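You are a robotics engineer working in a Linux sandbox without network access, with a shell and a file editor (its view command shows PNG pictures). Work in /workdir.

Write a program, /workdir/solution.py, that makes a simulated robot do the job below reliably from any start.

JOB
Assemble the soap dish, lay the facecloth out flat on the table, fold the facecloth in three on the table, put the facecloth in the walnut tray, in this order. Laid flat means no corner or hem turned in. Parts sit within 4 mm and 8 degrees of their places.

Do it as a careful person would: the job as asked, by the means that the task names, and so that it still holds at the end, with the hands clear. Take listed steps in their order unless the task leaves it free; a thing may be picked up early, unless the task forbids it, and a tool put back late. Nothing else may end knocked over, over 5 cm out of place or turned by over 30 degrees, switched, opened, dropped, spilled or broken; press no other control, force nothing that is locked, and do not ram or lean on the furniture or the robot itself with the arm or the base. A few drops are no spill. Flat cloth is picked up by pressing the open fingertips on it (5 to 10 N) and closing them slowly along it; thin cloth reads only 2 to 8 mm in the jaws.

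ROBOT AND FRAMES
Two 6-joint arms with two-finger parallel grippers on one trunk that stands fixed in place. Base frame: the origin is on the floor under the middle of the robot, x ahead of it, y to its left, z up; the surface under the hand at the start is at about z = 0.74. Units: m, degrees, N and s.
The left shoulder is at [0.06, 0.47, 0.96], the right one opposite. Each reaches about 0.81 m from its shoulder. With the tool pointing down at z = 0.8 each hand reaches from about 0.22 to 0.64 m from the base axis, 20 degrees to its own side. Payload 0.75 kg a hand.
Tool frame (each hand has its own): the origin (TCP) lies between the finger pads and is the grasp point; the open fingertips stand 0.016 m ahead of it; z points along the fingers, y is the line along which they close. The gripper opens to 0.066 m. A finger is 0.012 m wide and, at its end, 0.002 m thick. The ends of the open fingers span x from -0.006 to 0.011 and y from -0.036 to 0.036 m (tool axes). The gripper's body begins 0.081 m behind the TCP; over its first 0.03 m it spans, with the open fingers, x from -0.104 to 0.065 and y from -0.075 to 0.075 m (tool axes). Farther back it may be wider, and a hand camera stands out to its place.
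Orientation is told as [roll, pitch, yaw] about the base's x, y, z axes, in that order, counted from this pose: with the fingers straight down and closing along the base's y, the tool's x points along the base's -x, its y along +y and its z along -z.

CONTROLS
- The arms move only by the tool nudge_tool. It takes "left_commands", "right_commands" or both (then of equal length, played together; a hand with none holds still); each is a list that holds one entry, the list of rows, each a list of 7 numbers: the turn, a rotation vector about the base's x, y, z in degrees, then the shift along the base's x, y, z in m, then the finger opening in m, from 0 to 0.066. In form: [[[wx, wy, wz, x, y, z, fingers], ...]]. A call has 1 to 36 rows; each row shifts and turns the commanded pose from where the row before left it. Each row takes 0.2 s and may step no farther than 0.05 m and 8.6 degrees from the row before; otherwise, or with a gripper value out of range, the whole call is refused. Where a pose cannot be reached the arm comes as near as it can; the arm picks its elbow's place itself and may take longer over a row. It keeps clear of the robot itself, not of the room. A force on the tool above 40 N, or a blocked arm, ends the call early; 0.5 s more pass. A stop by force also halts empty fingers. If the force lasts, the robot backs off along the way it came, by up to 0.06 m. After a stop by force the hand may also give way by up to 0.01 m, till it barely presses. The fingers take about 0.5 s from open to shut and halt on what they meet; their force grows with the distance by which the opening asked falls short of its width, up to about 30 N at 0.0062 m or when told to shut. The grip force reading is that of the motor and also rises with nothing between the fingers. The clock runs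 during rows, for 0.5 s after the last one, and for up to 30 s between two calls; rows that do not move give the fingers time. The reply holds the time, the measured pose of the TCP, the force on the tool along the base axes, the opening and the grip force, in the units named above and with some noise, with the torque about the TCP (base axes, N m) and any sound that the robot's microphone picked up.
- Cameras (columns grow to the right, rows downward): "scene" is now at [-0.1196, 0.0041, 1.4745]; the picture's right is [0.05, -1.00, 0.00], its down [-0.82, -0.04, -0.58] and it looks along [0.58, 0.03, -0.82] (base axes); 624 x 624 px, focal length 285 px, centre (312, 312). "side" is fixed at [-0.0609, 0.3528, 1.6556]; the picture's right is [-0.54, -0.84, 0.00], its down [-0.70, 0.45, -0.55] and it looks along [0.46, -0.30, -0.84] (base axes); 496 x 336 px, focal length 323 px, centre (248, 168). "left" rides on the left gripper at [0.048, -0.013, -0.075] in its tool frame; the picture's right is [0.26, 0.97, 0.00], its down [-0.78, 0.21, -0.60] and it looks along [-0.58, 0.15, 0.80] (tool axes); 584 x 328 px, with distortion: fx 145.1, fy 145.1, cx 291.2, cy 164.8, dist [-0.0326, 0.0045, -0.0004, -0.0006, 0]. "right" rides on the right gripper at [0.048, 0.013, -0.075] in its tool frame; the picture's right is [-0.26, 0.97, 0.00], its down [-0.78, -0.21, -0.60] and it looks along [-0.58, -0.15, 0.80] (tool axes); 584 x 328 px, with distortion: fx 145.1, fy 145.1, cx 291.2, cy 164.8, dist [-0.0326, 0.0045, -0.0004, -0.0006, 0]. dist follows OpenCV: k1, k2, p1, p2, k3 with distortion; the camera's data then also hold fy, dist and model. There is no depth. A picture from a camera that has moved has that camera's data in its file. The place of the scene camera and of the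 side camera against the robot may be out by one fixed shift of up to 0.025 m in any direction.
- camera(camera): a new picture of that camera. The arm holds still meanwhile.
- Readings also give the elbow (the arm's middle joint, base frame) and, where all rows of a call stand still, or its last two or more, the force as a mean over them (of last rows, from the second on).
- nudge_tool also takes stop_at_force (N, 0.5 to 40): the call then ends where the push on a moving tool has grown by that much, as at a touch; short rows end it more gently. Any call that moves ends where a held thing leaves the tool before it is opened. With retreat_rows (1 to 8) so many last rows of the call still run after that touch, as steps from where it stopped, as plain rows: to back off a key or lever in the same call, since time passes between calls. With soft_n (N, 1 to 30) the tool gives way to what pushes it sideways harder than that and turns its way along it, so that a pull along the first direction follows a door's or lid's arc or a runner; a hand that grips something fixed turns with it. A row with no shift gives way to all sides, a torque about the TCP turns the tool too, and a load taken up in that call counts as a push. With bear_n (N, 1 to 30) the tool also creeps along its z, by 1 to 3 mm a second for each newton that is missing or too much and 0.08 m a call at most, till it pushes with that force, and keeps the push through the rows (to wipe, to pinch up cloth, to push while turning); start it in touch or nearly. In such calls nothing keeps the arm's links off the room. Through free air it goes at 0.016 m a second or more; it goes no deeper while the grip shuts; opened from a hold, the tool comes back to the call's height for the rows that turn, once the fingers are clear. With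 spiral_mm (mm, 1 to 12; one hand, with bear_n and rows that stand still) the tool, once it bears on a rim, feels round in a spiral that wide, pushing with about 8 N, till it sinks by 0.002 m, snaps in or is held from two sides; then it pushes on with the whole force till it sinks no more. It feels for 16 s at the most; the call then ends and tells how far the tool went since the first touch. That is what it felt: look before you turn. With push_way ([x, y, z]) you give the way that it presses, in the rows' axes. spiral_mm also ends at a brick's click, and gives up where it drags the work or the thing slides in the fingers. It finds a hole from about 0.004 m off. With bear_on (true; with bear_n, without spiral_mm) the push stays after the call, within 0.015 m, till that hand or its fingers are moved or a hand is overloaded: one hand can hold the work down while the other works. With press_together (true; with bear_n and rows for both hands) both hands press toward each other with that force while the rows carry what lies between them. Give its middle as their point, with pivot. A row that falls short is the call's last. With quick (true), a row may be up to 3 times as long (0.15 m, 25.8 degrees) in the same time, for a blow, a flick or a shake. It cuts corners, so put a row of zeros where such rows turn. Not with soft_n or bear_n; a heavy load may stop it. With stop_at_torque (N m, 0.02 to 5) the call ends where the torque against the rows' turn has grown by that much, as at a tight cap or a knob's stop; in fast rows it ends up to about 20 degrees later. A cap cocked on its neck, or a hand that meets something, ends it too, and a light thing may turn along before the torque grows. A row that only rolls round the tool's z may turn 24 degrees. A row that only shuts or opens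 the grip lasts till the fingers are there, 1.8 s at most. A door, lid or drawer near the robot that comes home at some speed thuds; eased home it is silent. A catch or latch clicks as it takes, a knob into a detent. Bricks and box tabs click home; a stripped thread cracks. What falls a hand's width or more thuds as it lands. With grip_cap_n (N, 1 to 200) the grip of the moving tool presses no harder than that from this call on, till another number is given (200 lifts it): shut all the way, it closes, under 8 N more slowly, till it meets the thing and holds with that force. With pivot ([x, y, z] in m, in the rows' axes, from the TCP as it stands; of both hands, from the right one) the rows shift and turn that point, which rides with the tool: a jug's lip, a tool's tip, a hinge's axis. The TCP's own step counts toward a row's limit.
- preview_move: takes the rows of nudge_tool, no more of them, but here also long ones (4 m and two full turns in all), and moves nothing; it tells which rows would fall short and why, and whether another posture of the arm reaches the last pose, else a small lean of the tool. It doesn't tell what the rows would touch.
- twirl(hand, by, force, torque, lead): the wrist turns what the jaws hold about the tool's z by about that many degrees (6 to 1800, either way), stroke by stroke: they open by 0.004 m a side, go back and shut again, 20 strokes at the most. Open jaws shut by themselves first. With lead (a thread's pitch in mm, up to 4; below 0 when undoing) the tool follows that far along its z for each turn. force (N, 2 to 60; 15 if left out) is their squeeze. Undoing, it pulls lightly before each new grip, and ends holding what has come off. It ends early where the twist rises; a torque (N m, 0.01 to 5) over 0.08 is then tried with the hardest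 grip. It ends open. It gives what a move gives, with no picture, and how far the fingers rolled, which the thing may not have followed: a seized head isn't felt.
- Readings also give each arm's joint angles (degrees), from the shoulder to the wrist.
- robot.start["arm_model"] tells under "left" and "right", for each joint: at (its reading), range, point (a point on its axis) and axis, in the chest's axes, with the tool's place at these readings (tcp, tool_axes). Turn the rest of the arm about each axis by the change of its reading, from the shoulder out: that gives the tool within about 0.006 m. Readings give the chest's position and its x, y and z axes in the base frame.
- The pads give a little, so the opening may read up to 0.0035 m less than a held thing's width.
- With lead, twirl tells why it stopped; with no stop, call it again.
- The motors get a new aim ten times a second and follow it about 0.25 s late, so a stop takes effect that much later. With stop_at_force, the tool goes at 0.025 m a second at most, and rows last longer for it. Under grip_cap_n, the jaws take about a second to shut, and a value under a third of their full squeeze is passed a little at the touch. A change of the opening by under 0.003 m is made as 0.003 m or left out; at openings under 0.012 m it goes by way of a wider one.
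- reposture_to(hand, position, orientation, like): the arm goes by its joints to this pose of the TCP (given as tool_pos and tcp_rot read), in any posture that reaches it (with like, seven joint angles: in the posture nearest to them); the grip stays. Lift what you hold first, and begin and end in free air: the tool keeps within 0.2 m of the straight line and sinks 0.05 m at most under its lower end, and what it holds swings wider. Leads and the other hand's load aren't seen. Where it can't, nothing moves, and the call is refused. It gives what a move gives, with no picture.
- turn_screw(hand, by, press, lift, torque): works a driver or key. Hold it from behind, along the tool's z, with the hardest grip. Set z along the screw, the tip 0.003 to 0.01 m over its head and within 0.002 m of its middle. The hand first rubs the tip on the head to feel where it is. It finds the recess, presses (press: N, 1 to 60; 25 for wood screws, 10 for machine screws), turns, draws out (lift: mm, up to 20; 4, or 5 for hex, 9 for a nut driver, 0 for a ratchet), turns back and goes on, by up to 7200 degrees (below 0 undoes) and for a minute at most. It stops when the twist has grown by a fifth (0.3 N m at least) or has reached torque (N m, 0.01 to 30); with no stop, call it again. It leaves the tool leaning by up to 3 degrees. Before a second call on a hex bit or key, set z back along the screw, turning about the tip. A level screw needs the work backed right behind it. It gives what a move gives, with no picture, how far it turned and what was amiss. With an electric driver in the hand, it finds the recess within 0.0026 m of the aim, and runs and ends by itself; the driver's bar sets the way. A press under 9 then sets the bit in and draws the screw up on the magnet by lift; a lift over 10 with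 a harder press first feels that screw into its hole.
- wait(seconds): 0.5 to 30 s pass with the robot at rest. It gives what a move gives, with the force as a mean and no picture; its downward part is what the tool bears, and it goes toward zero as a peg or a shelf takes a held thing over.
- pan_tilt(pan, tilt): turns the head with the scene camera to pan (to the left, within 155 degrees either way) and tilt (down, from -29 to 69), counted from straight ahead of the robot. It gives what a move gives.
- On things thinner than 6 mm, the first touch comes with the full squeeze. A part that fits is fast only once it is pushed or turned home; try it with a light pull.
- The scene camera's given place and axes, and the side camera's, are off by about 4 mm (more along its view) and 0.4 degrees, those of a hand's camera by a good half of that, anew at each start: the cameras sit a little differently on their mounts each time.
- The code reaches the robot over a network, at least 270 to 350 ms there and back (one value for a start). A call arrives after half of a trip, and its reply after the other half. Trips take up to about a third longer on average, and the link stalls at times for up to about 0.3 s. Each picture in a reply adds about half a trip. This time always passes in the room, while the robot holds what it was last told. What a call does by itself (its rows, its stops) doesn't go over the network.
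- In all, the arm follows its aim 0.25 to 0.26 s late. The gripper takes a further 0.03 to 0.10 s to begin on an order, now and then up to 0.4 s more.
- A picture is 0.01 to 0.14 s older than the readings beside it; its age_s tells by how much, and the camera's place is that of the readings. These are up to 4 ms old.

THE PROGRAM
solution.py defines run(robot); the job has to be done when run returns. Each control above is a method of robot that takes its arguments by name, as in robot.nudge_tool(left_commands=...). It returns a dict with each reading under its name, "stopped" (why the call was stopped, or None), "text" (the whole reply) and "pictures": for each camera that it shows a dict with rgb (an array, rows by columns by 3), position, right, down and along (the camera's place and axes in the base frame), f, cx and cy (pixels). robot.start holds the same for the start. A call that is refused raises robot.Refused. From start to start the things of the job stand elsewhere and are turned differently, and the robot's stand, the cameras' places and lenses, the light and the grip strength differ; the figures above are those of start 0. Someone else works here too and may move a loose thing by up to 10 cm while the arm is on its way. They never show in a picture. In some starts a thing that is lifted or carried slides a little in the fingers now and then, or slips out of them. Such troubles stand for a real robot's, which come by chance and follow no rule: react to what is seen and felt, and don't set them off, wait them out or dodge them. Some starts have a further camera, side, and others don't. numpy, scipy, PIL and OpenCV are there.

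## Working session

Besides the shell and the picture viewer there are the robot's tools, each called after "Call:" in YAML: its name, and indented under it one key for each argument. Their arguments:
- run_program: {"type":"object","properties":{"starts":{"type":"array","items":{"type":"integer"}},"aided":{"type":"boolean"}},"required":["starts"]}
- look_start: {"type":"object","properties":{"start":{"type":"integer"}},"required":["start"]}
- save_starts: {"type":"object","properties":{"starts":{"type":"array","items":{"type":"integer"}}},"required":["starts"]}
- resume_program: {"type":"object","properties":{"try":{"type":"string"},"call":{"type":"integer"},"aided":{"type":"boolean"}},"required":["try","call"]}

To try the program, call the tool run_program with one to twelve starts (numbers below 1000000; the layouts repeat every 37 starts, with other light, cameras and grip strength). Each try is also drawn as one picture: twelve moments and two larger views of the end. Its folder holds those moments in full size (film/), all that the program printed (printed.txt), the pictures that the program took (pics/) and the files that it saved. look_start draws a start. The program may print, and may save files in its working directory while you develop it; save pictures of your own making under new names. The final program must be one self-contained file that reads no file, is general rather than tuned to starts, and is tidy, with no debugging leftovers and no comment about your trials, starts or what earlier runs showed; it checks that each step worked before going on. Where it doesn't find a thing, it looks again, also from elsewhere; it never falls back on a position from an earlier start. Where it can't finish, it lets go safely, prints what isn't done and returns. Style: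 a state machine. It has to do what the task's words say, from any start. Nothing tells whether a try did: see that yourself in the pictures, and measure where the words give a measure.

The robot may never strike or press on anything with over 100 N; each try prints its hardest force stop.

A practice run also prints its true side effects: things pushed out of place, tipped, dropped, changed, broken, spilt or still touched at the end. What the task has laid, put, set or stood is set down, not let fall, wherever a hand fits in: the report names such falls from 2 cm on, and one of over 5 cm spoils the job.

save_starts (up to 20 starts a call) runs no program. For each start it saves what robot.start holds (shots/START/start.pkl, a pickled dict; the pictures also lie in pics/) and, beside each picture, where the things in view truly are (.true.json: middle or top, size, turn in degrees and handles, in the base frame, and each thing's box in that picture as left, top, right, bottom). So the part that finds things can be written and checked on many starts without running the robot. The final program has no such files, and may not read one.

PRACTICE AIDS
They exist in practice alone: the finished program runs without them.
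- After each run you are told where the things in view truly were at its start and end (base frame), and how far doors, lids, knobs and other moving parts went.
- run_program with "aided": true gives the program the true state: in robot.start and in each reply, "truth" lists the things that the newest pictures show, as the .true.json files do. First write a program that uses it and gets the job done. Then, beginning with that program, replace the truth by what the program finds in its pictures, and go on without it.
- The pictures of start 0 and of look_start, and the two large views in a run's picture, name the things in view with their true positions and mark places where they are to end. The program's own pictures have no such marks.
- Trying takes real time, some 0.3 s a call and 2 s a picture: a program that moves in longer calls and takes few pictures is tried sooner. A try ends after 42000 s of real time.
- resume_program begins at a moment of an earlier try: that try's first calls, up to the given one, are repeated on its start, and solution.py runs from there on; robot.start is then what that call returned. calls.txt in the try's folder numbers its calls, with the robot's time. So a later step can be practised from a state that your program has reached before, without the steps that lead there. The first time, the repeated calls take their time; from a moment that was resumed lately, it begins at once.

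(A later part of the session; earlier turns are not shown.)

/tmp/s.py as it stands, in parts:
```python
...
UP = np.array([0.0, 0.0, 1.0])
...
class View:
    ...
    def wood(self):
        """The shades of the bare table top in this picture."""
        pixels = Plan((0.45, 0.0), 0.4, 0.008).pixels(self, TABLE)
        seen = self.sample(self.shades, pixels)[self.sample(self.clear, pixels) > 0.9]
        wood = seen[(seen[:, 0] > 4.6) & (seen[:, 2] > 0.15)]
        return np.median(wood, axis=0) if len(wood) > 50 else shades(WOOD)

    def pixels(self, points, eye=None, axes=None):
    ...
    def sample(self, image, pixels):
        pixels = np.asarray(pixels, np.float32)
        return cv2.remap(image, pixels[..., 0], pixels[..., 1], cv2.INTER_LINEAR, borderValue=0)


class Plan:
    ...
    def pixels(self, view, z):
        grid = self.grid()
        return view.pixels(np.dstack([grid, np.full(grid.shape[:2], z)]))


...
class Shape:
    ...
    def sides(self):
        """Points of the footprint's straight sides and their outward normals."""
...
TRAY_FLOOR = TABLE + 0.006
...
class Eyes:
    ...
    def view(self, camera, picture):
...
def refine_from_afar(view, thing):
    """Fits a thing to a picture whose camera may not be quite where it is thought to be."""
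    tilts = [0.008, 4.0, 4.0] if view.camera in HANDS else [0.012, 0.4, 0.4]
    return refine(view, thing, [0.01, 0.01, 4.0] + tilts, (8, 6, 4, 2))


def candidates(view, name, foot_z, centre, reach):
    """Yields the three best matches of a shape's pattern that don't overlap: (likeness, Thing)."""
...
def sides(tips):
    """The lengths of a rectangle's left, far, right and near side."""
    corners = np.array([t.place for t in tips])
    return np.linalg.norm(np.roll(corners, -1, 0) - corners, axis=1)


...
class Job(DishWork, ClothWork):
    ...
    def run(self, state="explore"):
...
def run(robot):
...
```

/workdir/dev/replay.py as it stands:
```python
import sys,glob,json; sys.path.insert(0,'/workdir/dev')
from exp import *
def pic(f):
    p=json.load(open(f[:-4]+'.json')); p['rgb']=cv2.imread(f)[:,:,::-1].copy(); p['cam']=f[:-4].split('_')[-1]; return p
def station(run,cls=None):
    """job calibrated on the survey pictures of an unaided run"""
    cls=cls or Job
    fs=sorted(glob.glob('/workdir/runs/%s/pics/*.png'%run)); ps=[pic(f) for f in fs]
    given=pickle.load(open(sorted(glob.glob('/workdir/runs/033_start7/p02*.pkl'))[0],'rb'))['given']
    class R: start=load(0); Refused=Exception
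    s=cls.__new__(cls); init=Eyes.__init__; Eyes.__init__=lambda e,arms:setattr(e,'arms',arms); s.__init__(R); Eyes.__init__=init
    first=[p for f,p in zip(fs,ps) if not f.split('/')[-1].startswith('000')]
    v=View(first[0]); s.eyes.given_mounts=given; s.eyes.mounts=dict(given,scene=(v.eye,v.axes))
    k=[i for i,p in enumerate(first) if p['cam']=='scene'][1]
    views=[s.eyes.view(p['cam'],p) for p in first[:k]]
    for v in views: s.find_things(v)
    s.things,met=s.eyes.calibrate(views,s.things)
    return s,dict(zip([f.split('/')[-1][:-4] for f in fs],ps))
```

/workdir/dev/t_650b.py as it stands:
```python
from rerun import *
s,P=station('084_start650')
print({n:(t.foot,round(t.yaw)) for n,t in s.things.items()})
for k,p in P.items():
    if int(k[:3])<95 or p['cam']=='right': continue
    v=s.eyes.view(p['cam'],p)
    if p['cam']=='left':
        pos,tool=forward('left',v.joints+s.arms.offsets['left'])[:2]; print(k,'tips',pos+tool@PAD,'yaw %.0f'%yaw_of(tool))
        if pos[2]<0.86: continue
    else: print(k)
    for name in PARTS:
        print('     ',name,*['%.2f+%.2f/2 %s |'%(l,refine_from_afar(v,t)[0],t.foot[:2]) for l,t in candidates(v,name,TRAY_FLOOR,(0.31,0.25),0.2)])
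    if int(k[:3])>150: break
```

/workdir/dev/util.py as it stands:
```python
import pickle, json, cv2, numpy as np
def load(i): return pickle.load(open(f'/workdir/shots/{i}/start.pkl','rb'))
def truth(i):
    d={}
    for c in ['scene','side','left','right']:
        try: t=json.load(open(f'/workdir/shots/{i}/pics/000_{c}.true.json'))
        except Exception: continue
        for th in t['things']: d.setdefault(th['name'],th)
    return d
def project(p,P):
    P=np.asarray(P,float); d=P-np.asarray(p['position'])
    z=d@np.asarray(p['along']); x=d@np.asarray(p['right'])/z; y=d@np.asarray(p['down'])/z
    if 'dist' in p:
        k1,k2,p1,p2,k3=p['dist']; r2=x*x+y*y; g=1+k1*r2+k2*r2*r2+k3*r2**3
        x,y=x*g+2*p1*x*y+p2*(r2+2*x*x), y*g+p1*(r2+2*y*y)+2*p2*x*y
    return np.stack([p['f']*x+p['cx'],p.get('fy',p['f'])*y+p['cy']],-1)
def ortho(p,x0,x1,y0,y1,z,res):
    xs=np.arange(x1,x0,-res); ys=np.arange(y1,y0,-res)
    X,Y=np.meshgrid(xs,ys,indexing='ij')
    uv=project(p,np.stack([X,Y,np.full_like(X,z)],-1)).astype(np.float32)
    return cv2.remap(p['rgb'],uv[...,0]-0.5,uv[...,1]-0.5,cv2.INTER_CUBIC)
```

View /workdir/view/s.png

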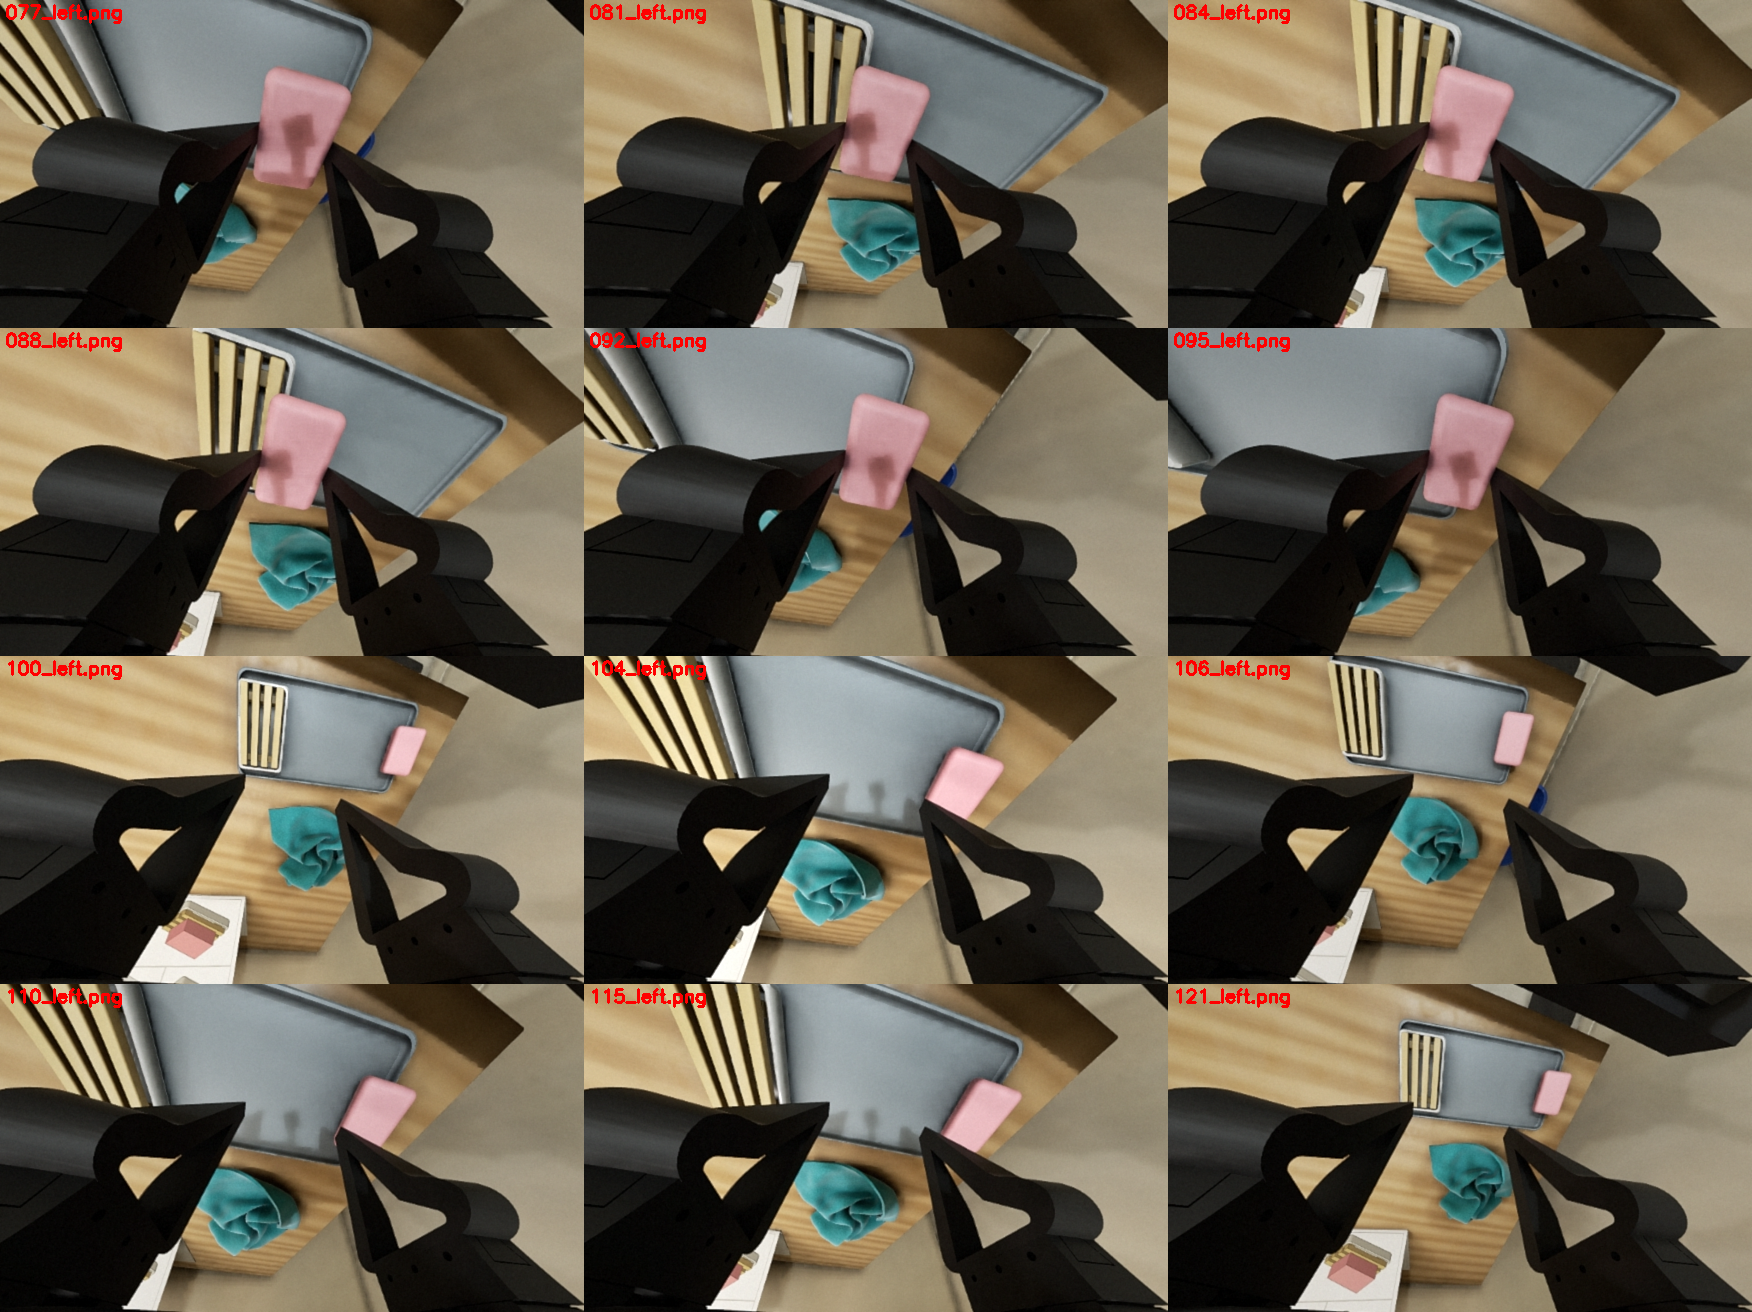

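```bash
cd /workdir && cat dev/exp.py | head -40; cat dev/t_margin.py; cat dev/t_white.py | head -30; nproc; ls runs | cut -c1-3 | uniq -c | tail -30
```

```text
import sys,os,time; sys.path.insert(0,'/workdir/dev')
from i_job import *
from dbg import *
from util import load
def start_no(): return int(os.getcwd().split('start')[-1].split('_')[0])
def begin(robot,cls=Station,fresh=False):
    """station with calibration, from the cache where there is one"""
    d=Dbg(robot); n=start_no(); f='/workdir/cal/%d.pkl'%n
    if os.path.exists(f) and not fresh:
        c=pickle.load(open(f,'rb'))
        real=d.start
        d.start=dict(real); d.start['pictures']=c['pictures']
        s=cls(d); s.arms.offsets=c['offsets']; s.arms.friction=c['friction']; s.eyes.mounts=c['mounts']; s.eyes.given_mounts=c['given']; s.things=c['things']
    else:
        s=cls(d); print('survey',Station.survey(s) or Station.survey(s),list(s.things))
        pickle.dump(dict(pictures={k:robot.start['pictures'][k] for k in MOUNT_SPREAD},offsets=s.arms.offsets,friction=s.arms.friction,mounts=s.eyes.mounts,given=s.eyes.given_mounts,things=s.things),open(f,'wb'))
    d.extra=lambda:dict(mounts=s.eyes.mounts,given=s.eyes.given_mounts,offsets=s.arms.offsets,things=dict(s.things))
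    return d,s
def view_of(p):
    """calibrated view from a saved picture"""
    class A: offsets=p['offsets']
    e=Eyes.__new__(Eyes); e.arms=A; e.mounts=p['mounts']; e.given_mounts=p['given']
    return e.view(p['cam'],p)
import contextlib, traceback
SUMMARY=[]
def note(*a):
    print(*a); SUMMARY.append(' '.join(map(str,a)))
def quiet(f):
    def run(robot):
        with open('log.txt','w') as fh, contextlib.redirect_stdout(fh):
            try: f(robot)
            except Exception: note(traceback.format_exc()[-900:])
        print(*SUMMARY,sep='\n')
    return run

NAMES=dict(dish='china soap dish',rack='bamboo soap rack',soap='pink rose soap')
class DevJob(Job):
    def run(self,state='explore'):
        d=self.arms.robot
        while state!='finished':
import sys,glob; sys.path.insert(0,'/workdir/dev')
from exp import *
from t_out import files
from multiprocessing import Pool
def one(f):
    p=pickle.load(open(f,'rb')); out=[]
    if 'offsets' not in p or p['cam']=='right': return out
    v=view_of(p); T=pickle.load(open(sorted(glob.glob(os.path.dirname(f)+'/p*explore.pkl'))[-1],'rb'))['truth']
    for n in PARTS:
        t=T[NAMES[n]]; true=Thing(n,at(t['centre'],TRAY_FLOOR),rot_z(t['yaw']))
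        l,th=search(v,n,TRAY_FLOOR,T[NAMES['dish']]['centre'],0.28)
        tilts=[0.01,0.01,4.0]+([0.008,4.0,4.0] if v.camera in HANDS else [0.012,0.4,0.4])
        sh,t2,_=refine(v,th,tilts,(8,6,4,2))
        ok=np.linalg.norm((th.foot-true.foot)[:2])<0.06 and abs(wrap(th.yaw-true.yaw,180))<20
        out.append((f[14:],p['cam'],n,ok,l,sh,v.in_sight(t2),bool(v.shows(true))))
    return out
if __name__=='__main__':
    R=[r for o in Pool(os.cpu_count()).map(one,files(sys.argv[1],'00[0-7]*explore')) for r in o]
    pickle.dump(R,open('/tmp/margin.pkl','wb'))
    for cam in('scene','left'):
        for n in PARTS:
            for ok in (True,False):
                a=np.array([r[4:7] for r in R if r[1:4]==(cam,n,ok)])
                if len(a): print(cam,n,ok,len(a),'like',np.percentile(a[:,0],[0,5,50,95,100]).round(2),'share',np.percentile(a[:,1],[0,5,50,95,100]).round(2))
from rerun import *
import multiprocessing as mp, io, contextlib
cv2.setNumThreads(1)
def lines(view,thing):
    """for each visible outline point: best (light, blue) relative to the wood within 3.5 px"""
    points,tan,out,w=thing.shape.outline((view.eye-thing.foot)@thing.axes)
    place=lambda p:view.pixels(thing.foot+p@thing.axes.T)
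    px=place(points); al=place(points+0.001*tan)-px
    n=al[:,::-1]*[1,-1]/np.linalg.norm(al,axis=1,keepdims=True)
    L=px[:,None]+np.arange(-3.5,3.6,0.5)[:,None]*n[:,None]
    c=np.log(12+view.sample(view.rgb,L))-view.wood@np.linalg.inv(MIX)
    ok=view.sample(view.clear,px[None])[0]>0.99
    return c[...,2].max(1)[ok],w[ok]
def one(run):
    rec=[]
    class J(Job):
        def recognise(s,view,name):
            t=super().recognise(view,name)
            if name=='dish' and t is not None:
                bare=view.without(*s.covering('dish'))
                rec.append(('rec%d'%len(s.covering('dish')),run,s.key,*lines(bare,t)))
                if not s.covering('dish'):
                    tray=s.things['grey tray']; rec.append(('tray',run,s.key,*lines(view.without(t,s.things['rack'],s.things['soap']),tray)))
            return t
        def dish_stays(s,view,name):
            v=view.without(*{s.things[name],*s.covering('dish')})
            rec.append(('stay_'+name,run,s.key,*lines(v,refine(v,s.things['dish'],LYING_FLAT)[1])))
            return super().dish_stays(view,name)
    with contextlib.redirect_stdout(io.StringIO()):
        try:
2
      1 054
      1 055
      1 056
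      1 057
      1 058
      1 059
     12 060
     12 061
     12 062
      2 063
     12 064
     12 065
      1 067
      1 068
      1 069
     12 070
      4 071
     12 072
      6 073
     12 074
     12 075
     12 076
      1 077
      2 078
      2 079
     12 080
     12 081
      6 082
      6 083
     12 084
```

```bash
cd /workdir/dev && timeout 500 python3 t_650b.py
```

```text
{'soap': (array([0.293, 0.419, 0.746]), 7), 'dish': (array([0.315, 0.231, 0.746]), 7), 'rack': (array([0.303, 0.33 , 0.746]), 7), 'grey tray': (array([0.304, 0.318, 0.74 ]), 7), 'walnut tray': (array([ 0.408, -0.351,  0.74 ]), -3)}
095_left tips [0.292 0.417 0.771] yaw 7
100_left tips [0.369 0.229 0.924] yaw -0
      dish 0.64+0.65/2 [0.311 0.26 ] | 0.65+0.70/2 [0.303 0.336] | 0.50+0.47/2 [0.348 0.274] |
      rack 0.58+0.88/2 [0.322 0.177] | 0.45+0.09/2 [0.213 0.342] | 0.50+0.26/2 [0.218 0.45 ] |
      soap 0.49+0.74/2 [0.29  0.423] | 0.33+0.74/2 [0.289 0.435] | 0.37+0.10/2 [0.287 0.447] |
104_left tips [0.301 0.336 0.804] yaw 6
106_left tips [0.358 0.336 0.929] yaw 1
      dish 0.63+0.49/2 [0.284 0.287] | 0.56+0.27/2 [0.334 0.291] | 0.56+0.58/2 [0.311 0.26 ] |
      rack 0.48+0.97/2 [0.322 0.173] | 0.49+0.13/2 [0.327 0.107] | 0.43+0.58/2 [0.214 0.442] |
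      soap 0.47+0.97/2 [0.293 0.413] | 0.36+0.00/2 [0.412 0.466] | 0.38+0.00/2 [0.405 0.45 ] |
110_left tips [0.3   0.336 0.805] yaw 5
112_scene
      dish 0.51+0.24/2 [0.265 0.259] | 0.48+0.58/2 [0.345 0.266] | 0.48+0.58/2 [0.36  0.257] |
      rack 0.62+1.00/2 [0.323 0.181] | 0.32+0.24/2 [0.315 0.108] | 0.31+0.36/2 [0.389 0.459] |
      soap 0.46+0.76/2 [0.296 0.417] | 0.34+0.33/2 [0.229 0.458] | 0.29+0.58/2 [0.325 0.429] |
115_left tips [0.308 0.304 0.818] yaw 6
118_scene
      dish 0.51+0.23/2 [0.265 0.259] | 0.48+0.58/2 [0.345 0.266] | 0.48+0.58/2 [0.36  0.257] |
      rack 0.62+1.00/2 [0.323 0.181] | 0.32+0.24/2 [0.317 0.108] | 0.31+0.39/2 [0.389 0.459] |
      soap 0.46+0.75/2 [0.296 0.417] | 0.34+0.35/2 [0.229 0.458] | 0.29+0.56/2 [0.325 0.429] |
121_left tips [0.349 0.238 0.937] yaw -0
      dish 0.63+0.66/2 [0.311 0.262] | 0.54+0.45/2 [0.3   0.341] | 0.51+0.40/2 [0.345 0.276] |
      rack 0.60+0.85/2 [0.32  0.177] | 0.43+0.07/2 [0.327 0.111] | 0.42+0.45/2 [0.216 0.436] |
      soap 0.49+0.85/2 [0.292 0.421] | 0.33+0.26/2 [0.29  0.436] | 0.35+0.40/2 [0.289 0.447] |
123_left tips [0.365 0.287 0.916] yaw -5
      dish 0.66+0.51/2 [0.311 0.262] | 0.61+0.57/2 [0.303 0.336] | 0.56+0.57/2 [0.302 0.344] |
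      rack 0.50+0.39/2 [0.218 0.439] | 0.49+0.91/2 [0.324 0.175] | 0.44+0.16/2 [0.343 0.111] |
      soap 0.48+1.00/2 [0.29  0.419] | 0.37+0.00/2 [0.418 0.415] | 0.36+0.00/2 [0.41  0.403] |
127_left tips [0.331 0.241 0.862] yaw -35
      dish 0.66+0.53/2 [0.311 0.26 ] | 0.52+0.52/2 [0.311 0.258] | 0.49+0.29/2 [0.344 0.274] |
      rack 0.39+0.02/2 [0.215 0.1  ] | 0.32+0.05/2 [0.434 0.12 ] | 0.31+0.06/2 [0.487 0.159] |
      soap 0.40+0.23/2 [0.307 0.416] | 0.27+0.22/2 [0.399 0.249] | 0.26+0.00/2 [0.353 0.034] |
130_left tips [ 0.384 -0.085  1.016] yaw 1
      dish 0.42+0.00/2 [0.279 0.114] | 0.43+0.00/2 [0.283 0.113] | 0.43+0.00/2 [0.284 0.107] |
      rack 0.38+0.13/2 [0.345 0.088] | 0.38+0.01/2 [0.413 0.066] | 0.44+0.15/2 [0.419 0.165] |
      soap 0.25+0.00/2 [0.454 0.278] | 0.24+0.00/2 [0.455 0.273] | 0.24+0.00/2 [0.455 0.269] |
135_scene
      dish 0.51+0.22/2 [0.265 0.259] | 0.48+0.58/2 [0.345 0.266] | 0.48+0.58/2 [0.36  0.257] |
      rack 0.62+1.00/2 [0.323 0.181] | 0.32+0.25/2 [0.317 0.108] | 0.31+0.35/2 [0.389 0.459] |
      soap 0.46+0.76/2 [0.296 0.417] | 0.34+0.32/2 [0.229 0.458] | 0.29+0.56/2 [0.325 0.429] |
139_left tips [0.312 0.256 0.807] yaw 7
141_left tips [0.369 0.246 0.928] yaw -1
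      dish 0.64+0.63/2 [0.311 0.26 ] | 0.60+0.63/2 [0.303 0.336] | 0.53+0.63/2 [0.302 0.344] |
      rack 0.55+0.97/2 [0.322 0.177] | 0.46+0.29/2 [0.215 0.433] | 0.51+0.11/2 [0.214 0.32 ] |
      soap 0.49+0.74/2 [0.29  0.421] | 0.33+0.04/2 [0.412 0.213] | 0.32+0.22/2 [0.288 0.437] |
144_left tips [0.307 0.344 0.805] yaw 6
147_scene
      dish 0.51+0.24/2 [0.265 0.259] | 0.48+0.58/2 [0.345 0.266] | 0.48+0.58/2 [0.36  0.257] |
      rack 0.62+1.00/2 [0.323 0.181] | 0.32+0.25/2 [0.317 0.108] | 0.31+0.35/2 [0.389 0.459] |
      soap 0.46+0.78/2 [0.296 0.417] | 0.34+0.32/2 [0.229 0.458] | 0.29+0.53/2 [0.325 0.429] |
150_left tips [0.302 0.346 0.816] yaw 6
152_scene
      dish 0.51+0.24/2 [0.265 0.259] | 0.48+0.58/2 [0.344 0.268] | 0.49+0.58/2 [0.357 0.265] |
      rack 0.62+1.00/2 [0.323 0.181] | 0.32+0.15/2 [0.317 0.108] | 0.31+0.35/2 [0.389 0.459] |
      soap 0.46+0.78/2 [0.296 0.417] | 0.34+0.31/2 [0.229 0.458] | 0.29+0.58/2 [0.325 0.429] |
```

```bash
cd /workdir/dev && cat > t_lit.py <<'E'
from rerun import *
import multiprocessing as mp
cv2.setNumThreads(1)
def measures(v,t):
    """blue of the inside against the wood's, and against a ring round it"""
    rim,n=t.shape.sides()
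    x,y=np.meshgrid(np.linspace(-.045,.045,10),np.linspace(-.022,.022,6))
    def med(p,q=50):
        px=v.pixels(t.foot+p@t.axes.T)[None]; ok=v.sample(v.clear,px)[0]>0.99
        return np.percentile(v.sample(v.shades,px)[0][ok],q,axis=0) if ok.sum()>4 else np.full(3,np.nan)
    inner=med(np.c_[x.ravel(),y.ravel(),np.full(x.size,0.014)])
    ring=med(rim+0.009*n+0.012*UP,75)
    return inner[0]-v.wood[0],inner[2]-v.wood[2],inner[0]-ring[0],inner[0]
def one(run):
    out=[]
    try: s,P=station(run)
    except Exception as e: return out
    keys=[k for k in P if not k.startswith('000')]
    sc=[k for k in keys if k.endswith('scene')]
    for k in [sc[0]]+[k for k in keys if k.endswith('left')][:1]+sc[-1:]:
        v=s.eyes.view(P[k]['cam'],P[k])
        for l,t in candidates(v,'dish',TRAY_FLOOR,s.things['grey tray'].foot,0.25):
            sh,t2,_=refine_from_afar(v,t)
            true=np.linalg.norm(t.foot-s.things['dish'].foot)<0.02 and k!=sc[-1]
            out.append((run,k,P[k]['cam'],true,l,sh,*measures(v,t)))
    if run.endswith('650'):
        for k in ('100_left','106_left','121_left','123_left','127_left','141_left'):
            v=s.eyes.view('left',P[k])
            for l,t in candidates(v,'dish',TRAY_FLOOR,(0.31,0.25),0.2):
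                out.append((run,k,'left',False,l,refine_from_afar(v,t)[0],*measures(v,t)))
    return out
if __name__=='__main__':
    runs=[d.split('/')[-1] for r in ('084','076','075','074','072') for d in sorted(glob.glob('/workdir/runs/%s_*'%r))]
    R=[r for o in mp.Pool(2).map(one,runs,1) for r in o]
    pickle.dump(R,open('/tmp/lit.pkl','wb'))
    for cam in('scene','left'):
        for ok in(True,False):
            a=np.array([r[4:] for r in R if r[2:4]==(cam,ok)]); a=np.c_[a[:,0]+a[:,1]/2,a]
            if not ok: a=a[a[:,0]>0.75]
            print(cam,ok,len(a))
            for n,c in zip('score like share light yellow step abs'.split(),a.T): print('    %7s'%n,np.nanpercentile(c,[0,5,25,50,75,95,100]).round(2))
E
timeout 570 python3 t_lit.py
```

```text
(no output)
```

```bash
cd /workdir/dev && (timeout 3000 python3 t_lit.py > /tmp/lit.txt 2>&1; echo done >> /tmp/lit.txt) ; cat /tmp/lit.txt
```

```text
Still running in the background as job /tmp/bash_jobs.1000/aa1b9626b03d (pid 20674).
```

```bash
cat /tmp/lit.txt; cd /workdir/dev; python3 - <<'E'
import pickle,numpy as np
R=pickle.load(open('/tmp/lit.pkl','rb'))
for r in R:
    if not r[3] and r[4]+r[5]/2>0.86: print(r[:3],np.round([r[4]+r[5]/2,*r[4:]],2))
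print()
for r in sorted([r for r in R if r[3]],key=lambda r:r[6])[:8]: print(r[:3],np.round([r[4]+r[5]/2,*r[4:]],2))
E
```

```text
scene True 60
      score [1.02 1.13 1.31 1.35 1.38 1.39 1.4 ]
       like [0.57 0.67 0.84 0.86 0.88 0.9  0.9 ]
      share [0.9  0.92 0.94 0.97 1.   1.   1.  ]
      light [0.17 0.25 0.29 0.33 0.37 0.41 0.43]
     yellow [-0.66 -0.64 -0.58 -0.54 -0.51 -0.43 -0.38]
       step [0.32 0.39 0.47 0.52 0.56 0.63 0.65]
        abs [5.26 5.35 5.43 5.47 5.51 5.57 5.59]
scene False 247
      score [0.75 0.77 0.85 0.89 0.94 0.98 1.02]
       like [0.47 0.5  0.53 0.55 0.58 0.64 0.67]
      share [0.29 0.42 0.54 0.71 0.74 0.83 0.95]
      light [-0.36 -0.23 -0.14 -0.07  0.1   0.29  0.34]
     yellow [-0.72 -0.7  -0.64 -0.6  -0.52 -0.16  0.21]
       step [-0.37 -0.14 -0.06 -0.02  0.11  0.25  0.34]
        abs [4.68 4.85 4.97 5.06 5.25 5.39 5.46]
left True 129
      score [0.9  0.97 1.02 1.12 1.31 1.36 1.5 ]
       like [0.47 0.51 0.55 0.61 0.84 0.86 0.87]
      share [0.77 0.82 0.92 0.98 1.   1.   1.28]
      light [0.25 0.31 0.35 0.39 0.44 0.47 0.48]
     yellow [-0.76 -0.73 -0.66 -0.63 -0.59 -0.52 -0.43]
       step [0.06 0.59 0.77 0.85 0.91 1.01 1.09]
        abs [5.28 5.31 5.38 5.44 5.5  5.57 5.58]
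left False 45
      score [0.76 0.78 0.85 0.9  0.93 0.96 1.  ]
       like [0.48 0.49 0.51 0.55 0.58 0.65 0.66]
      share [0.45 0.49 0.58 0.66 0.75 0.82 0.82]
      light [-0.12 -0.11 -0.09  0.01  0.1   0.19  0.24]
     yellow [-0.76 -0.71 -0.68 -0.66 -0.65 -0.53 -0.49]
       step [-0.3  -0.25 -0.04  0.05  0.31  0.45  0.54]
        abs [5.01 5.03 5.08 5.13 5.23 5.34 5.44]
done
('084_start648', '003_scene', 'scene') [ 0.89  0.63  0.52  0.23 -0.51  0.22  5.37]
('084_start648', '003_scene', 'scene') [ 0.9   0.57  0.67  0.17 -0.51  0.16  5.31]
('084_start649', '002_scene', 'scene') [ 0.95  0.51  0.89 -0.08 -0.67  0.24  5.02]
('084_start649', '002_scene', 'scene') [ 1.02  0.57  0.92  0.18 -0.67  0.29  5.28]
('084_start649', '176_scene', 'scene') [ 0.9   0.53  0.74 -0.04 -0.7  -0.02  5.05]
('084_start649', '176_scene', 'scene') [ 0.94  0.53  0.82 -0.07 -0.71 -0.03  5.02]
('084_start650', '003_scene', 'scene') [ 0.87  0.65  0.44  0.19 -0.6   0.16  5.31]
('084_start650', '100_left', 'left') [ 0.96  0.64  0.65  0.04 -0.67  0.05  5.17]
('084_start650', '100_left', 'left') [ 1.    0.65  0.7  -0.03 -0.68 -0.03  5.1 ]
('084_start650', '106_left', 'left') [ 0.87  0.63  0.49  0.14 -0.7   0.06  5.17]
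('084_start650', '121_left', 'left') [ 0.96  0.63  0.66  0.03 -0.67  0.04  5.07]
('084_start650', '123_left', 'left') [ 0.91  0.66  0.51  0.1  -0.7   0.06  5.12]
('084_start650', '123_left', 'left') [ 0.9   0.61  0.57  0.02 -0.7  -0.04  5.04]
('084_start650', '127_left', 'left') [ 0.92  0.66  0.53  0.01 -0.71  0.06  5.06]
('084_start650', '141_left', 'left') [ 0.96  0.64  0.63  0.06 -0.67  0.05  5.12]
('084_start650', '141_left', 'left') [ 0.92  0.6   0.63 -0.02 -0.68 -0.04  5.05]
('084_start651', '003_scene', 'scene') [ 0.92  0.53  0.77  0.26 -0.55  0.15  5.43]
('084_start651', '003_scene', 'scene') [ 0.91  0.49  0.83  0.03 -0.53 -0.01  5.2 ]
('084_start651', '006_left', 'left') [ 0.9   0.5   0.81 -0.1  -0.66  0.03  5.12]
('084_start651', '006_left', 'left') [ 0.9   0.58  0.64 -0.09 -0.66 -0.27  5.13]
('084_start651', '181_scene', 'scene') [ 0.9   0.53  0.74 -0.03 -0.62 -0.03  5.15]
('084_start652', '003_scene', 'scene') [ 0.9   0.66  0.47  0.28 -0.56  0.27  5.4 ]
('084_start652', '006_left', 'left') [ 0.91  0.5   0.82 -0.03 -0.7   0.38  5.09]
('084_start652', '006_left', 'left') [ 0.96  0.57  0.79  0.23 -0.71  0.4   5.34]
('084_start652', '258_scene', 'scene') [ 0.95  0.58  0.74 -0.07 -0.62 -0.02  5.06]
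('084_start652', '258_scene', 'scene') [ 0.88  0.51  0.74 -0.1  -0.61 -0.04  5.02]
('084_start652', '258_scene', 'scene') [ 0.94  0.57  0.74 -0.13 -0.61 -0.06  4.99]
('084_start653', '003_scene', 'scene') [ 0.96  0.55  0.82  0.21 -0.57  0.15  5.35]
('084_start653', '003_scene', 'scene') [ 0.92  0.51  0.82  0.03 -0.55 -0.15  5.17]
('084_start653', '179_scene', 'scene') [ 0.88  0.54  0.68 -0.03 -0.65 -0.02  5.11]
('084_start655', '002_scene', 'scene') [ 0.86  0.62  0.49  0.17 -0.47  0.2   5.41]
('084_start655', '002_scene', 'scene') [ 0.92  0.51  0.82  0.12 -0.48  0.11  5.36]
('084_start655', '219_scene', 'scene') [ 0.92  0.58  0.68 -0.2  -0.51 -0.03  5.03]
('084_start656', '003_scene', 'scene') [ 0.89  0.54  0.7   0.   -0.64  0.18  5.19]
('084_start656', '003_scene', 'scene') [ 0.93  0.51  0.82  0.27 -0.57  0.19  5.46]
('084_start656', '194_scene', 'scene') [ 0.88  0.51  0.74 -0.03 -0.67 -0.04  5.16]
('084_start657', '003_scene', 'scene') [ 0.95  0.53  0.82  0.22 -0.51  0.17  5.35]
('084_start657', '003_scene', 'scene') [ 0.93  0.52  0.82 -0.04 -0.51 -0.03  5.08]
('084_start657', '193_scene', 'scene') [ 0.93  0.54  0.8  -0.15 -0.67 -0.03  4.98]
('084_start657', '193_scene', 'scene') [ 0.94  0.57  0.73 -0.19 -0.67 -0.07  4.94]
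('084_start657', '193_scene', 'scene') [ 0.88  0.57  0.62 -0.2  -0.66 -0.08  4.92]
('084_start658', '003_scene', 'scene') [ 0.88  0.65  0.46  0.18 -0.51  0.26  5.31]
('084_start658', '006_left', 'left') [ 0.88  0.5   0.75 -0.04 -0.66  0.4   5.22]
('084_start658', '006_left', 'left') [ 0.96  0.55  0.81  0.18 -0.65  0.41  5.44]
('084_start658', '237_scene', 'scene') [ 0.87  0.52  0.69 -0.15 -0.61 -0.05  4.98]
('084_start658', '237_scene', 'scene') [ 0.87  0.51  0.72 -0.18 -0.61 -0.07  4.96]
('084_start659', '006_left', 'left') [ 0.9   0.5   0.81 -0.09 -0.64  0.4   5.08]
('076_start636', '003_scene', 'scene') [ 0.89  0.66  0.47  0.17 -0.52  0.19  5.31]
('076_start636', '203_scene', 'scene') [ 0.88  0.51  0.74 -0.11 -0.61 -0.02  5.03]
('076_start636', '203_scene', 'scene') [ 0.88  0.56  0.63 -0.15 -0.61 -0.06  4.99]
('076_start637', '003_scene', 'scene') [ 0.89  0.49  0.81  0.01 -0.62  0.2   5.13]
('076_start637', '003_scene', 'scene') [ 0.97  0.55  0.83  0.19 -0.62  0.26  5.31]
('076_start637', '006_left', 'left') [ 0.91  0.58  0.67  0.13 -0.67  0.23  5.25]
('076_start637', '194_scene', 'scene') [ 0.94  0.56  0.77  0.02 -0.64 -0.03  5.15]
('076_start637', '194_scene', 'scene') [ 0.94  0.54  0.79 -0.   -0.64 -0.04  5.12]
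('076_start637', '194_scene', 'scene') [ 0.96  0.55  0.82 -0.07 -0.63 -0.09  5.05]
('076_start638', '003_scene', 'scene') [ 0.89  0.65  0.48  0.29 -0.6   0.26  5.39]
('076_start638', '003_scene', 'scene') [ 0.97  0.55  0.82  0.29 -0.59  0.2   5.38]
('076_start638', '267_scene', 'scene') [ 0.9   0.58  0.63 -0.11 -0.63 -0.06  5.  ]
('076_start638', '267_scene', 'scene') [ 0.9   0.6   0.59 -0.12 -0.62 -0.05  4.99]
('076_start639', '190_scene', 'scene') [ 0.94  0.58  0.72 -0.22 -0.61 -0.02  4.83]
('076_start640', '003_scene', 'scene') [ 0.87  0.55  0.63  0.19 -0.52  0.16  5.16]
('076_start640', '003_scene', 'scene') [ 0.91  0.57  0.69  0.05 -0.51 -0.08  5.02]
('076_start641', '003_scene', 'scene') [ 0.93  0.61  0.65  0.32 -0.62  0.23  5.37]
('076_start641', '003_scene', 'scene') [ 0.95  0.54  0.82 -0.06 -0.61 -0.17  4.99]
('076_start641', '006_left', 'left') [ 0.93  0.61  0.63  0.24 -0.65  0.14  5.23]
('076_start641', '194_scene', 'scene') [ 0.92  0.55  0.74 -0.03 -0.67 -0.02  5.02]
('076_start642', '003_scene', 'scene') [ 0.96  0.53  0.85  0.29 -0.58  0.18  5.33]
('076_start642', '003_scene', 'scene') [ 0.92  0.49  0.85 -0.02 -0.56 -0.13  5.02]
('076_start642', '205_scene', 'scene') [ 0.9   0.54  0.72 -0.06 -0.69 -0.03  4.97]
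('076_start642', '205_scene', 'scene') [ 0.95  0.58  0.74 -0.09 -0.69 -0.06  4.94]
('076_start643', '002_scene', 'scene') [ 0.99  0.58  0.83  0.29 -0.63  0.22  5.35]
('076_start643', '002_scene', 'scene') [ 0.94  0.53  0.83  0.18 -0.62  0.11  5.25]
('076_start643', '187_scene', 'scene') [ 0.96  0.59  0.75 -0.07 -0.65 -0.01  4.99]
('076_start643', '187_scene', 'scene') [ 0.91  0.54  0.74 -0.09 -0.65 -0.03  4.97]
('076_start643', '187_scene', 'scene') [ 0.95  0.59  0.72 -0.13 -0.64 -0.06  4.93]
('076_start644', '003_scene', 'scene') [ 0.86  0.62  0.48  0.25 -0.54  0.27  5.34]
('076_start644', '219_scene', 'scene') [ 0.95  0.58  0.74 -0.19 -0.65 -0.04  4.89]
('076_start645', '003_scene', 'scene') [ 0.97  0.56  0.82  0.3  -0.57  0.25  5.45]
('076_start646', '005_left', 'left') [ 0.89  0.53  0.73  0.17 -0.58  0.35  5.43]
('076_start646', '186_scene', 'scene') [ 0.89  0.59  0.61 -0.07 -0.53 -0.02  5.2 ]
('076_start647', '191_scene', 'scene') [ 0.88  0.53  0.7  -0.08 -0.69 -0.02  4.99]
('076_start647', '191_scene', 'scene') [ 0.92  0.58  0.68 -0.13 -0.68 -0.07  4.94]
('075_start624', '186_scene', 'scene') [ 0.9   0.53  0.74 -0.08 -0.7  -0.04  5.03]
('075_start624', '186_scene', 'scene') [ 0.9   0.57  0.65 -0.12 -0.7  -0.08  4.99]
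('075_start625', '002_scene', 'scene') [ 0.87  0.63  0.49  0.15 -0.58  0.11  5.25]
('075_start625', '002_scene', 'scene') [ 0.95  0.53  0.83  0.23 -0.58  0.1   5.32]
('075_start625', '005_left', 'left') [ 0.9   0.49  0.82 -0.05 -0.76  0.45  5.08]
('075_start625', '005_left', 'left') [ 0.88  0.56  0.65  0.18 -0.75  0.41  5.31]
('075_start625', '188_scene', 'scene') [ 0.95  0.58  0.74 -0.13 -0.64 -0.02  4.96]
('075_start625', '188_scene', 'scene') [ 0.9   0.53  0.74 -0.17 -0.64 -0.06  4.91]
('075_start625', '188_scene', 'scene') [ 0.98  0.61  0.74 -0.2  -0.63 -0.08  4.88]
('075_start626', '003_scene', 'scene') [ 0.96  0.55  0.82  0.16 -0.52  0.19  5.26]
('075_start626', '003_scene', 'scene') [ 0.97  0.56  0.82 -0.1  -0.51 -0.19  5.01]
('075_start626', '177_scene', 'scene') [ 0.9   0.53  0.74 -0.22 -0.63 -0.03  4.89]
('075_start627', '176_scene', 'scene') [ 0.86  0.53  0.68 -0.19 -0.52 -0.03  5.04]
('075_start627', '176_scene', 'scene') [ 0.89  0.5   0.77 -0.29  0.21 -0.02  4.94]
('075_start628', '002_scene', 'scene') [ 0.89  0.63  0.53  0.1  -0.47  0.07  5.25]
('075_start628', '005_left', 'left') [ 0.91  0.57  0.67 -0.11 -0.65  0.09  5.04]
('075_start628', '185_scene', 'scene') [ 0.96  0.59  0.74 -0.08 -0.51 -0.01  5.07]
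('075_start628', '185_scene', 'scene') [ 0.9   0.58  0.65 -0.14 -0.51 -0.07  5.  ]
('075_start629', '003_scene', 'scene') [ 1.01  0.6   0.82  0.28 -0.64  0.2   5.27]
('075_start629', '003_scene', 'scene') [ 0.96  0.55  0.82 -0.02 -0.62 -0.21  4.97]
('075_start629', '203_scene', 'scene') [ 0.91  0.54  0.74 -0.05 -0.71 -0.03  4.93]
('075_start629', '203_scene', 'scene') [ 0.95  0.58  0.74 -0.09 -0.71 -0.07  4.89]
('075_start629', '203_scene', 'scene') [ 0.96  0.59  0.74 -0.11 -0.7  -0.06  4.87]
('075_start630', '002_scene', 'scene') [ 0.88  0.51  0.74 -0.04  0.01  0.26  5.16]
('075_start630', '188_scene', 'scene') [ 0.92  0.54  0.74 -0.1  -0.61 -0.02  5.11]
('075_start630', '188_scene', 'scene') [ 0.9   0.53  0.74 -0.12 -0.61 -0.05  5.08]
('075_start630', '188_scene', 'scene') [ 0.93  0.53  0.8  -0.15 -0.59 -0.05  5.06]
('075_start631', '003_scene', 'scene') [ 0.99  0.51  0.95  0.3  -0.54  0.01  5.38]
('075_start631', '006_left', 'left') [ 0.95  0.58  0.74 -0.12 -0.65 -0.16  5.11]
('075_start631', '174_scene', 'scene') [ 0.91  0.54  0.74 -0.04 -0.65 -0.02  5.05]
('075_start631', '174_scene', 'scene') [ 0.9   0.55  0.69 -0.07 -0.65 -0.05  5.02]
('075_start632', '002_scene', 'scene') [ 0.86  0.51  0.7  -0.13  0.14  0.15  5.09]
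('075_start632', '005_left', 'left') [ 0.89  0.51  0.76  0.09 -0.65  0.36  5.33]
('075_start632', '005_left', 'left') [ 0.95  0.54  0.82 -0.09 -0.68 -0.05  5.15]
('075_start632', '188_scene', 'scene') [ 0.95  0.54  0.82 -0.07 -0.61 -0.02  5.13]
('075_start633', '003_scene', 'scene') [ 0.88  0.64  0.48  0.16 -0.44  0.19  5.33]
('075_start633', '003_scene', 'scene') [ 0.97  0.56  0.82  0.16 -0.43  0.17  5.32]
('075_start634', '002_scene', 'scene') [ 0.97  0.54  0.85  0.26 -0.64  0.14  5.32]
('075_start634', '002_scene', 'scene') [ 0.97  0.54  0.85 -0.15 -0.62 -0.17  4.91]
('075_start634', '190_scene', 'scene') [ 0.89  0.53  0.72 -0.2   0.07  0.01  4.87]
('075_start634', '190_scene', 'scene') [ 0.9   0.53  0.73 -0.23  0.07 -0.04  4.84]
('075_start635', '002_scene', 'scene') [ 0.87  0.48  0.77 -0.13 -0.58 -0.24  5.11]
('075_start635', '177_scene', 'scene') [ 0.89  0.52  0.74 -0.08 -0.6  -0.02  5.16]
('075_start635', '177_scene', 'scene') [ 0.89  0.52  0.74 -0.12 -0.59 -0.06  5.12]
('074_start612', '002_scene', 'scene') [ 0.97  0.56  0.81  0.25 -0.6   0.14  5.27]
('074_start612', '002_scene', 'scene') [ 0.96  0.55  0.82 -0.01 -0.59 -0.03  5.01]
('074_start612', '177_scene', 'scene') [ 0.92  0.55  0.74 -0.11 -0.69 -0.02  4.9 ]
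('074_start612', '177_scene', 'scene') [ 0.96  0.6   0.72 -0.14 -0.68 -0.05  4.87]
('074_start612', '177_scene', 'scene') [ 0.91  0.59  0.64 -0.2  -0.68 -0.12  4.81]
('074_start613', '003_scene', 'scene') [ 0.91  0.64  0.53  0.13 -0.52  0.13  5.29]
('074_start613', '176_scene', 'scene') [ 0.9   0.54  0.73 -0.12 -0.61 -0.03  5.04]
('074_start613', '176_scene', 'scene') [ 0.89  0.57  0.65 -0.14 -0.6  -0.04  5.02]
('074_start614', '003_scene', 'scene') [ 0.92  0.54  0.76  0.22 -0.52  0.14  5.42]
('074_start614', '003_scene', 'scene') [ 0.9   0.49  0.82  0.01 -0.5   0.01  5.21]
('074_start614', '006_left', 'left') [ 0.91  0.51  0.81 -0.11 -0.65  0.01  5.06]
('074_start614', '006_left', 'left') [ 0.93  0.61  0.64 -0.1  -0.65 -0.26  5.08]
('074_start614', '177_scene', 'scene') [ 0.89  0.52  0.74 -0.06 -0.59 -0.03  5.15]
('074_start615', '003_scene', 'scene') [ 0.86  0.62  0.49  0.21 -0.48  0.25  5.34]
('074_start616', '003_scene', 'scene') [ 0.98  0.57  0.82  0.2  -0.52  0.16  5.39]
('074_start616', '003_scene', 'scene') [ 0.93  0.52  0.82 -0.04 -0.51 -0.02  5.15]
('074_start616', '176_scene', 'scene') [ 0.87  0.55  0.65 -0.15 -0.62 -0.04  5.04]
('074_start616', '176_scene', 'scene') [ 0.88  0.55  0.65 -0.17 -0.61 -0.06  5.02]
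('074_start617', '002_scene', 'scene') [ 0.95  0.53  0.82  0.33 -0.62  0.25  5.36]
('074_start617', '002_scene', 'scene') [ 0.98  0.57  0.82  0.18 -0.62  0.02  5.21]
('074_start617', '203_scene', 'scene') [ 0.9   0.53  0.74 -0.09 -0.72 -0.04  4.93]
('074_start617', '203_scene', 'scene') [ 0.98  0.61  0.74 -0.13 -0.71 -0.06  4.89]
('074_start617', '203_scene', 'scene') [ 0.91  0.61  0.59 -0.13 -0.7  -0.07  4.89]
('074_start618', '002_scene', 'scene') [ 0.99  0.58  0.82  0.3  -0.62  0.21  5.26]
('074_start619', '002_scene', 'scene') [ 0.92  0.51  0.83  0.3  -0.64  0.2   5.39]
('074_start619', '190_scene', 'scene') [ 0.9   0.53  0.74 -0.05 -0.71 -0.02  5.03]
('074_start619', '190_scene', 'scene') [ 0.88  0.56  0.63 -0.08 -0.7  -0.03  5.01]
('074_start620', '003_scene', 'scene') [ 0.96  0.55  0.82  0.16 -0.52  0.12  5.2 ]
('074_start620', '003_scene', 'scene') [ 0.96  0.55  0.82 -0.02 -0.51 -0.    5.02]
('074_start620', '175_scene', 'scene') [ 0.89  0.52  0.74 -0.15 -0.61 -0.03  4.89]
('074_start620', '175_scene', 'scene') [ 0.96  0.59  0.74 -0.19 -0.61 -0.06  4.85]
('074_start621', '003_scene', 'scene') [ 0.89  0.65  0.48  0.13 -0.52  0.18  5.23]
('074_start621', '003_scene', 'scene') [ 0.98  0.58  0.8   0.23 -0.51  0.25  5.33]
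('074_start621', '176_scene', 'scene') [ 0.9   0.53  0.74 -0.15 -0.61 -0.03  4.95]
('074_start621', '176_scene', 'scene') [ 0.89  0.54  0.7  -0.17 -0.61 -0.05  4.93]
('074_start622', '175_scene', 'scene') [ 0.91  0.54  0.74 -0.17 -0.6  -0.05  4.96]
('074_start623', '176_scene', 'scene') [ 0.93  0.61  0.63 -0.18 -0.66 -0.06  4.8 ]
('072_start600', '003_scene', 'scene') [ 0.95  0.59  0.72 -0.04  0.09  0.02  5.11]
('072_start600', '019_scene', 'scene') [ 0.94  0.59  0.7  -0.04  0.08  0.03  5.12]
('072_start600', '019_scene', 'scene') [ 1.02  0.57  0.9   0.29 -0.46  0.31  5.44]
('072_start601', '003_scene', 'scene') [ 0.88  0.64  0.48  0.19 -0.55  0.24  5.27]
('072_start601', '003_scene', 'scene') [ 0.95  0.53  0.82  0.2  -0.54  0.08  5.28]
('072_start601', '201_scene', 'scene') [ 0.9   0.53  0.74 -0.16 -0.62 -0.03  4.93]
('072_start601', '201_scene', 'scene') [ 0.96  0.59  0.74 -0.21 -0.62 -0.07  4.88]
('072_start601', '201_scene', 'scene') [ 0.98  0.61  0.74 -0.23 -0.6  -0.08  4.86]
('072_start602', '190_scene', 'scene') [ 0.88  0.52  0.72 -0.06 -0.55 -0.02  5.36]
('072_start603', '006_left', 'left') [ 0.87  0.5   0.73 -0.11 -0.51 -0.13  5.16]
('072_start603', '189_scene', 'scene') [ 0.91  0.54  0.74 -0.07 -0.48 -0.02  5.3 ]
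('072_start604', '003_scene', 'scene') [ 0.94  0.56  0.76  0.19 -0.53  0.14  5.3 ]
('072_start604', '210_scene', 'scene') [ 0.92  0.55  0.74 -0.12 -0.64 -0.02  4.99]
('072_start605', '003_scene', 'scene') [ 0.92  0.5   0.85  0.23 -0.51  0.11  5.46]
('072_start605', '006_left', 'left') [ 0.89  0.48  0.8  -0.09 -0.64 -0.01  5.1 ]
('072_start605', '006_left', 'left') [ 0.94  0.58  0.71 -0.1  -0.65 -0.3   5.09]
('072_start605', '188_scene', 'scene') [ 0.89  0.54  0.71 -0.03 -0.57 -0.03  5.2 ]
('072_start606', '002_scene', 'scene') [ 1.01  0.59  0.82  0.23 -0.62  0.13  5.27]
('072_start606', '002_scene', 'scene') [ 0.96  0.54  0.82 -0.06 -0.6  -0.13  4.97]
('072_start607', '204_scene', 'scene') [ 0.9   0.54  0.72 -0.04 -0.53 -0.02  5.24]
('072_start607', '204_scene', 'scene') [ 0.89  0.54  0.7  -0.1   0.07  0.02  5.17]
('072_start608', '006_left', 'left') [ 0.97  0.56  0.81  0.16 -0.52  0.31  5.34]
('072_start608', '182_scene', 'scene') [ 0.94  0.57  0.74 -0.03 -0.48 -0.02  5.24]
('072_start608', '182_scene', 'scene') [ 0.9   0.54  0.72 -0.09  0.1  -0.01  5.18]
('072_start609', '002_scene', 'scene') [ 1.    0.59  0.82  0.19 -0.52  0.15  5.26]
('072_start609', '002_scene', 'scene') [ 0.94  0.53  0.82  0.06 -0.52 -0.07  5.13]
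('072_start609', '218_scene', 'scene') [ 0.89  0.59  0.61 -0.09 -0.56 -0.02  4.98]
('072_start609', '218_scene', 'scene') [ 0.91  0.54  0.74 -0.1  -0.56 -0.02  4.97]
('072_start609', '218_scene', 'scene') [ 0.94  0.59  0.7  -0.14 -0.55 -0.07  4.92]
('072_start610', '002_scene', 'scene') [ 0.91  0.49  0.85  0.19 -0.54  0.    5.32]
('072_start610', '002_scene', 'scene') [ 0.92  0.49  0.85  0.05 -0.53 -0.12  5.18]
('072_start610', '164_scene', 'scene') [ 0.89  0.52  0.74 -0.07 -0.63 -0.02  5.04]
('072_start610', '164_scene', 'scene') [ 0.94  0.57  0.74 -0.11 -0.63 -0.06  5.  ]
('072_start611', '003_scene', 'scene') [ 0.87  0.64  0.46  0.26 -0.57  0.22  5.42]
('072_start611', '003_scene', 'scene') [ 0.99  0.58  0.81  0.27 -0.56  0.25  5.44]
('072_start611', '191_scene', 'scene') [ 0.91  0.54  0.74 -0.09 -0.67 -0.02  5.08]
('072_start611', '191_scene', 'scene') [ 0.93  0.56  0.74 -0.16 -0.67 -0.08  5.01]

('072_start602', '003_scene', 'scene') [ 1.34  0.84  1.    0.17 -0.49  0.35  5.59]
('072_start603', '003_scene', 'scene') [ 1.38  0.88  1.    0.22 -0.38  0.39  5.58]
('075_start627', '003_scene', 'scene') [ 1.29  0.81  0.95  0.23 -0.44  0.44  5.46]
('072_start603', '006_left', 'left') [ 1.36  0.86  1.    0.25 -0.43  0.68  5.51]
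('084_start655', '002_scene', 'scene') [ 1.29  0.81  0.97  0.25 -0.48  0.47  5.49]
('075_start633', '003_scene', 'scene') [ 1.35  0.86  0.97  0.26 -0.43  0.45  5.42]
('076_start646', '002_scene', 'scene') [ 1.39  0.9   0.97  0.26 -0.43  0.44  5.53]
('072_start608', '006_left', 'left') [ 1.28  0.84  0.89  0.27 -0.46  0.54  5.45]
```

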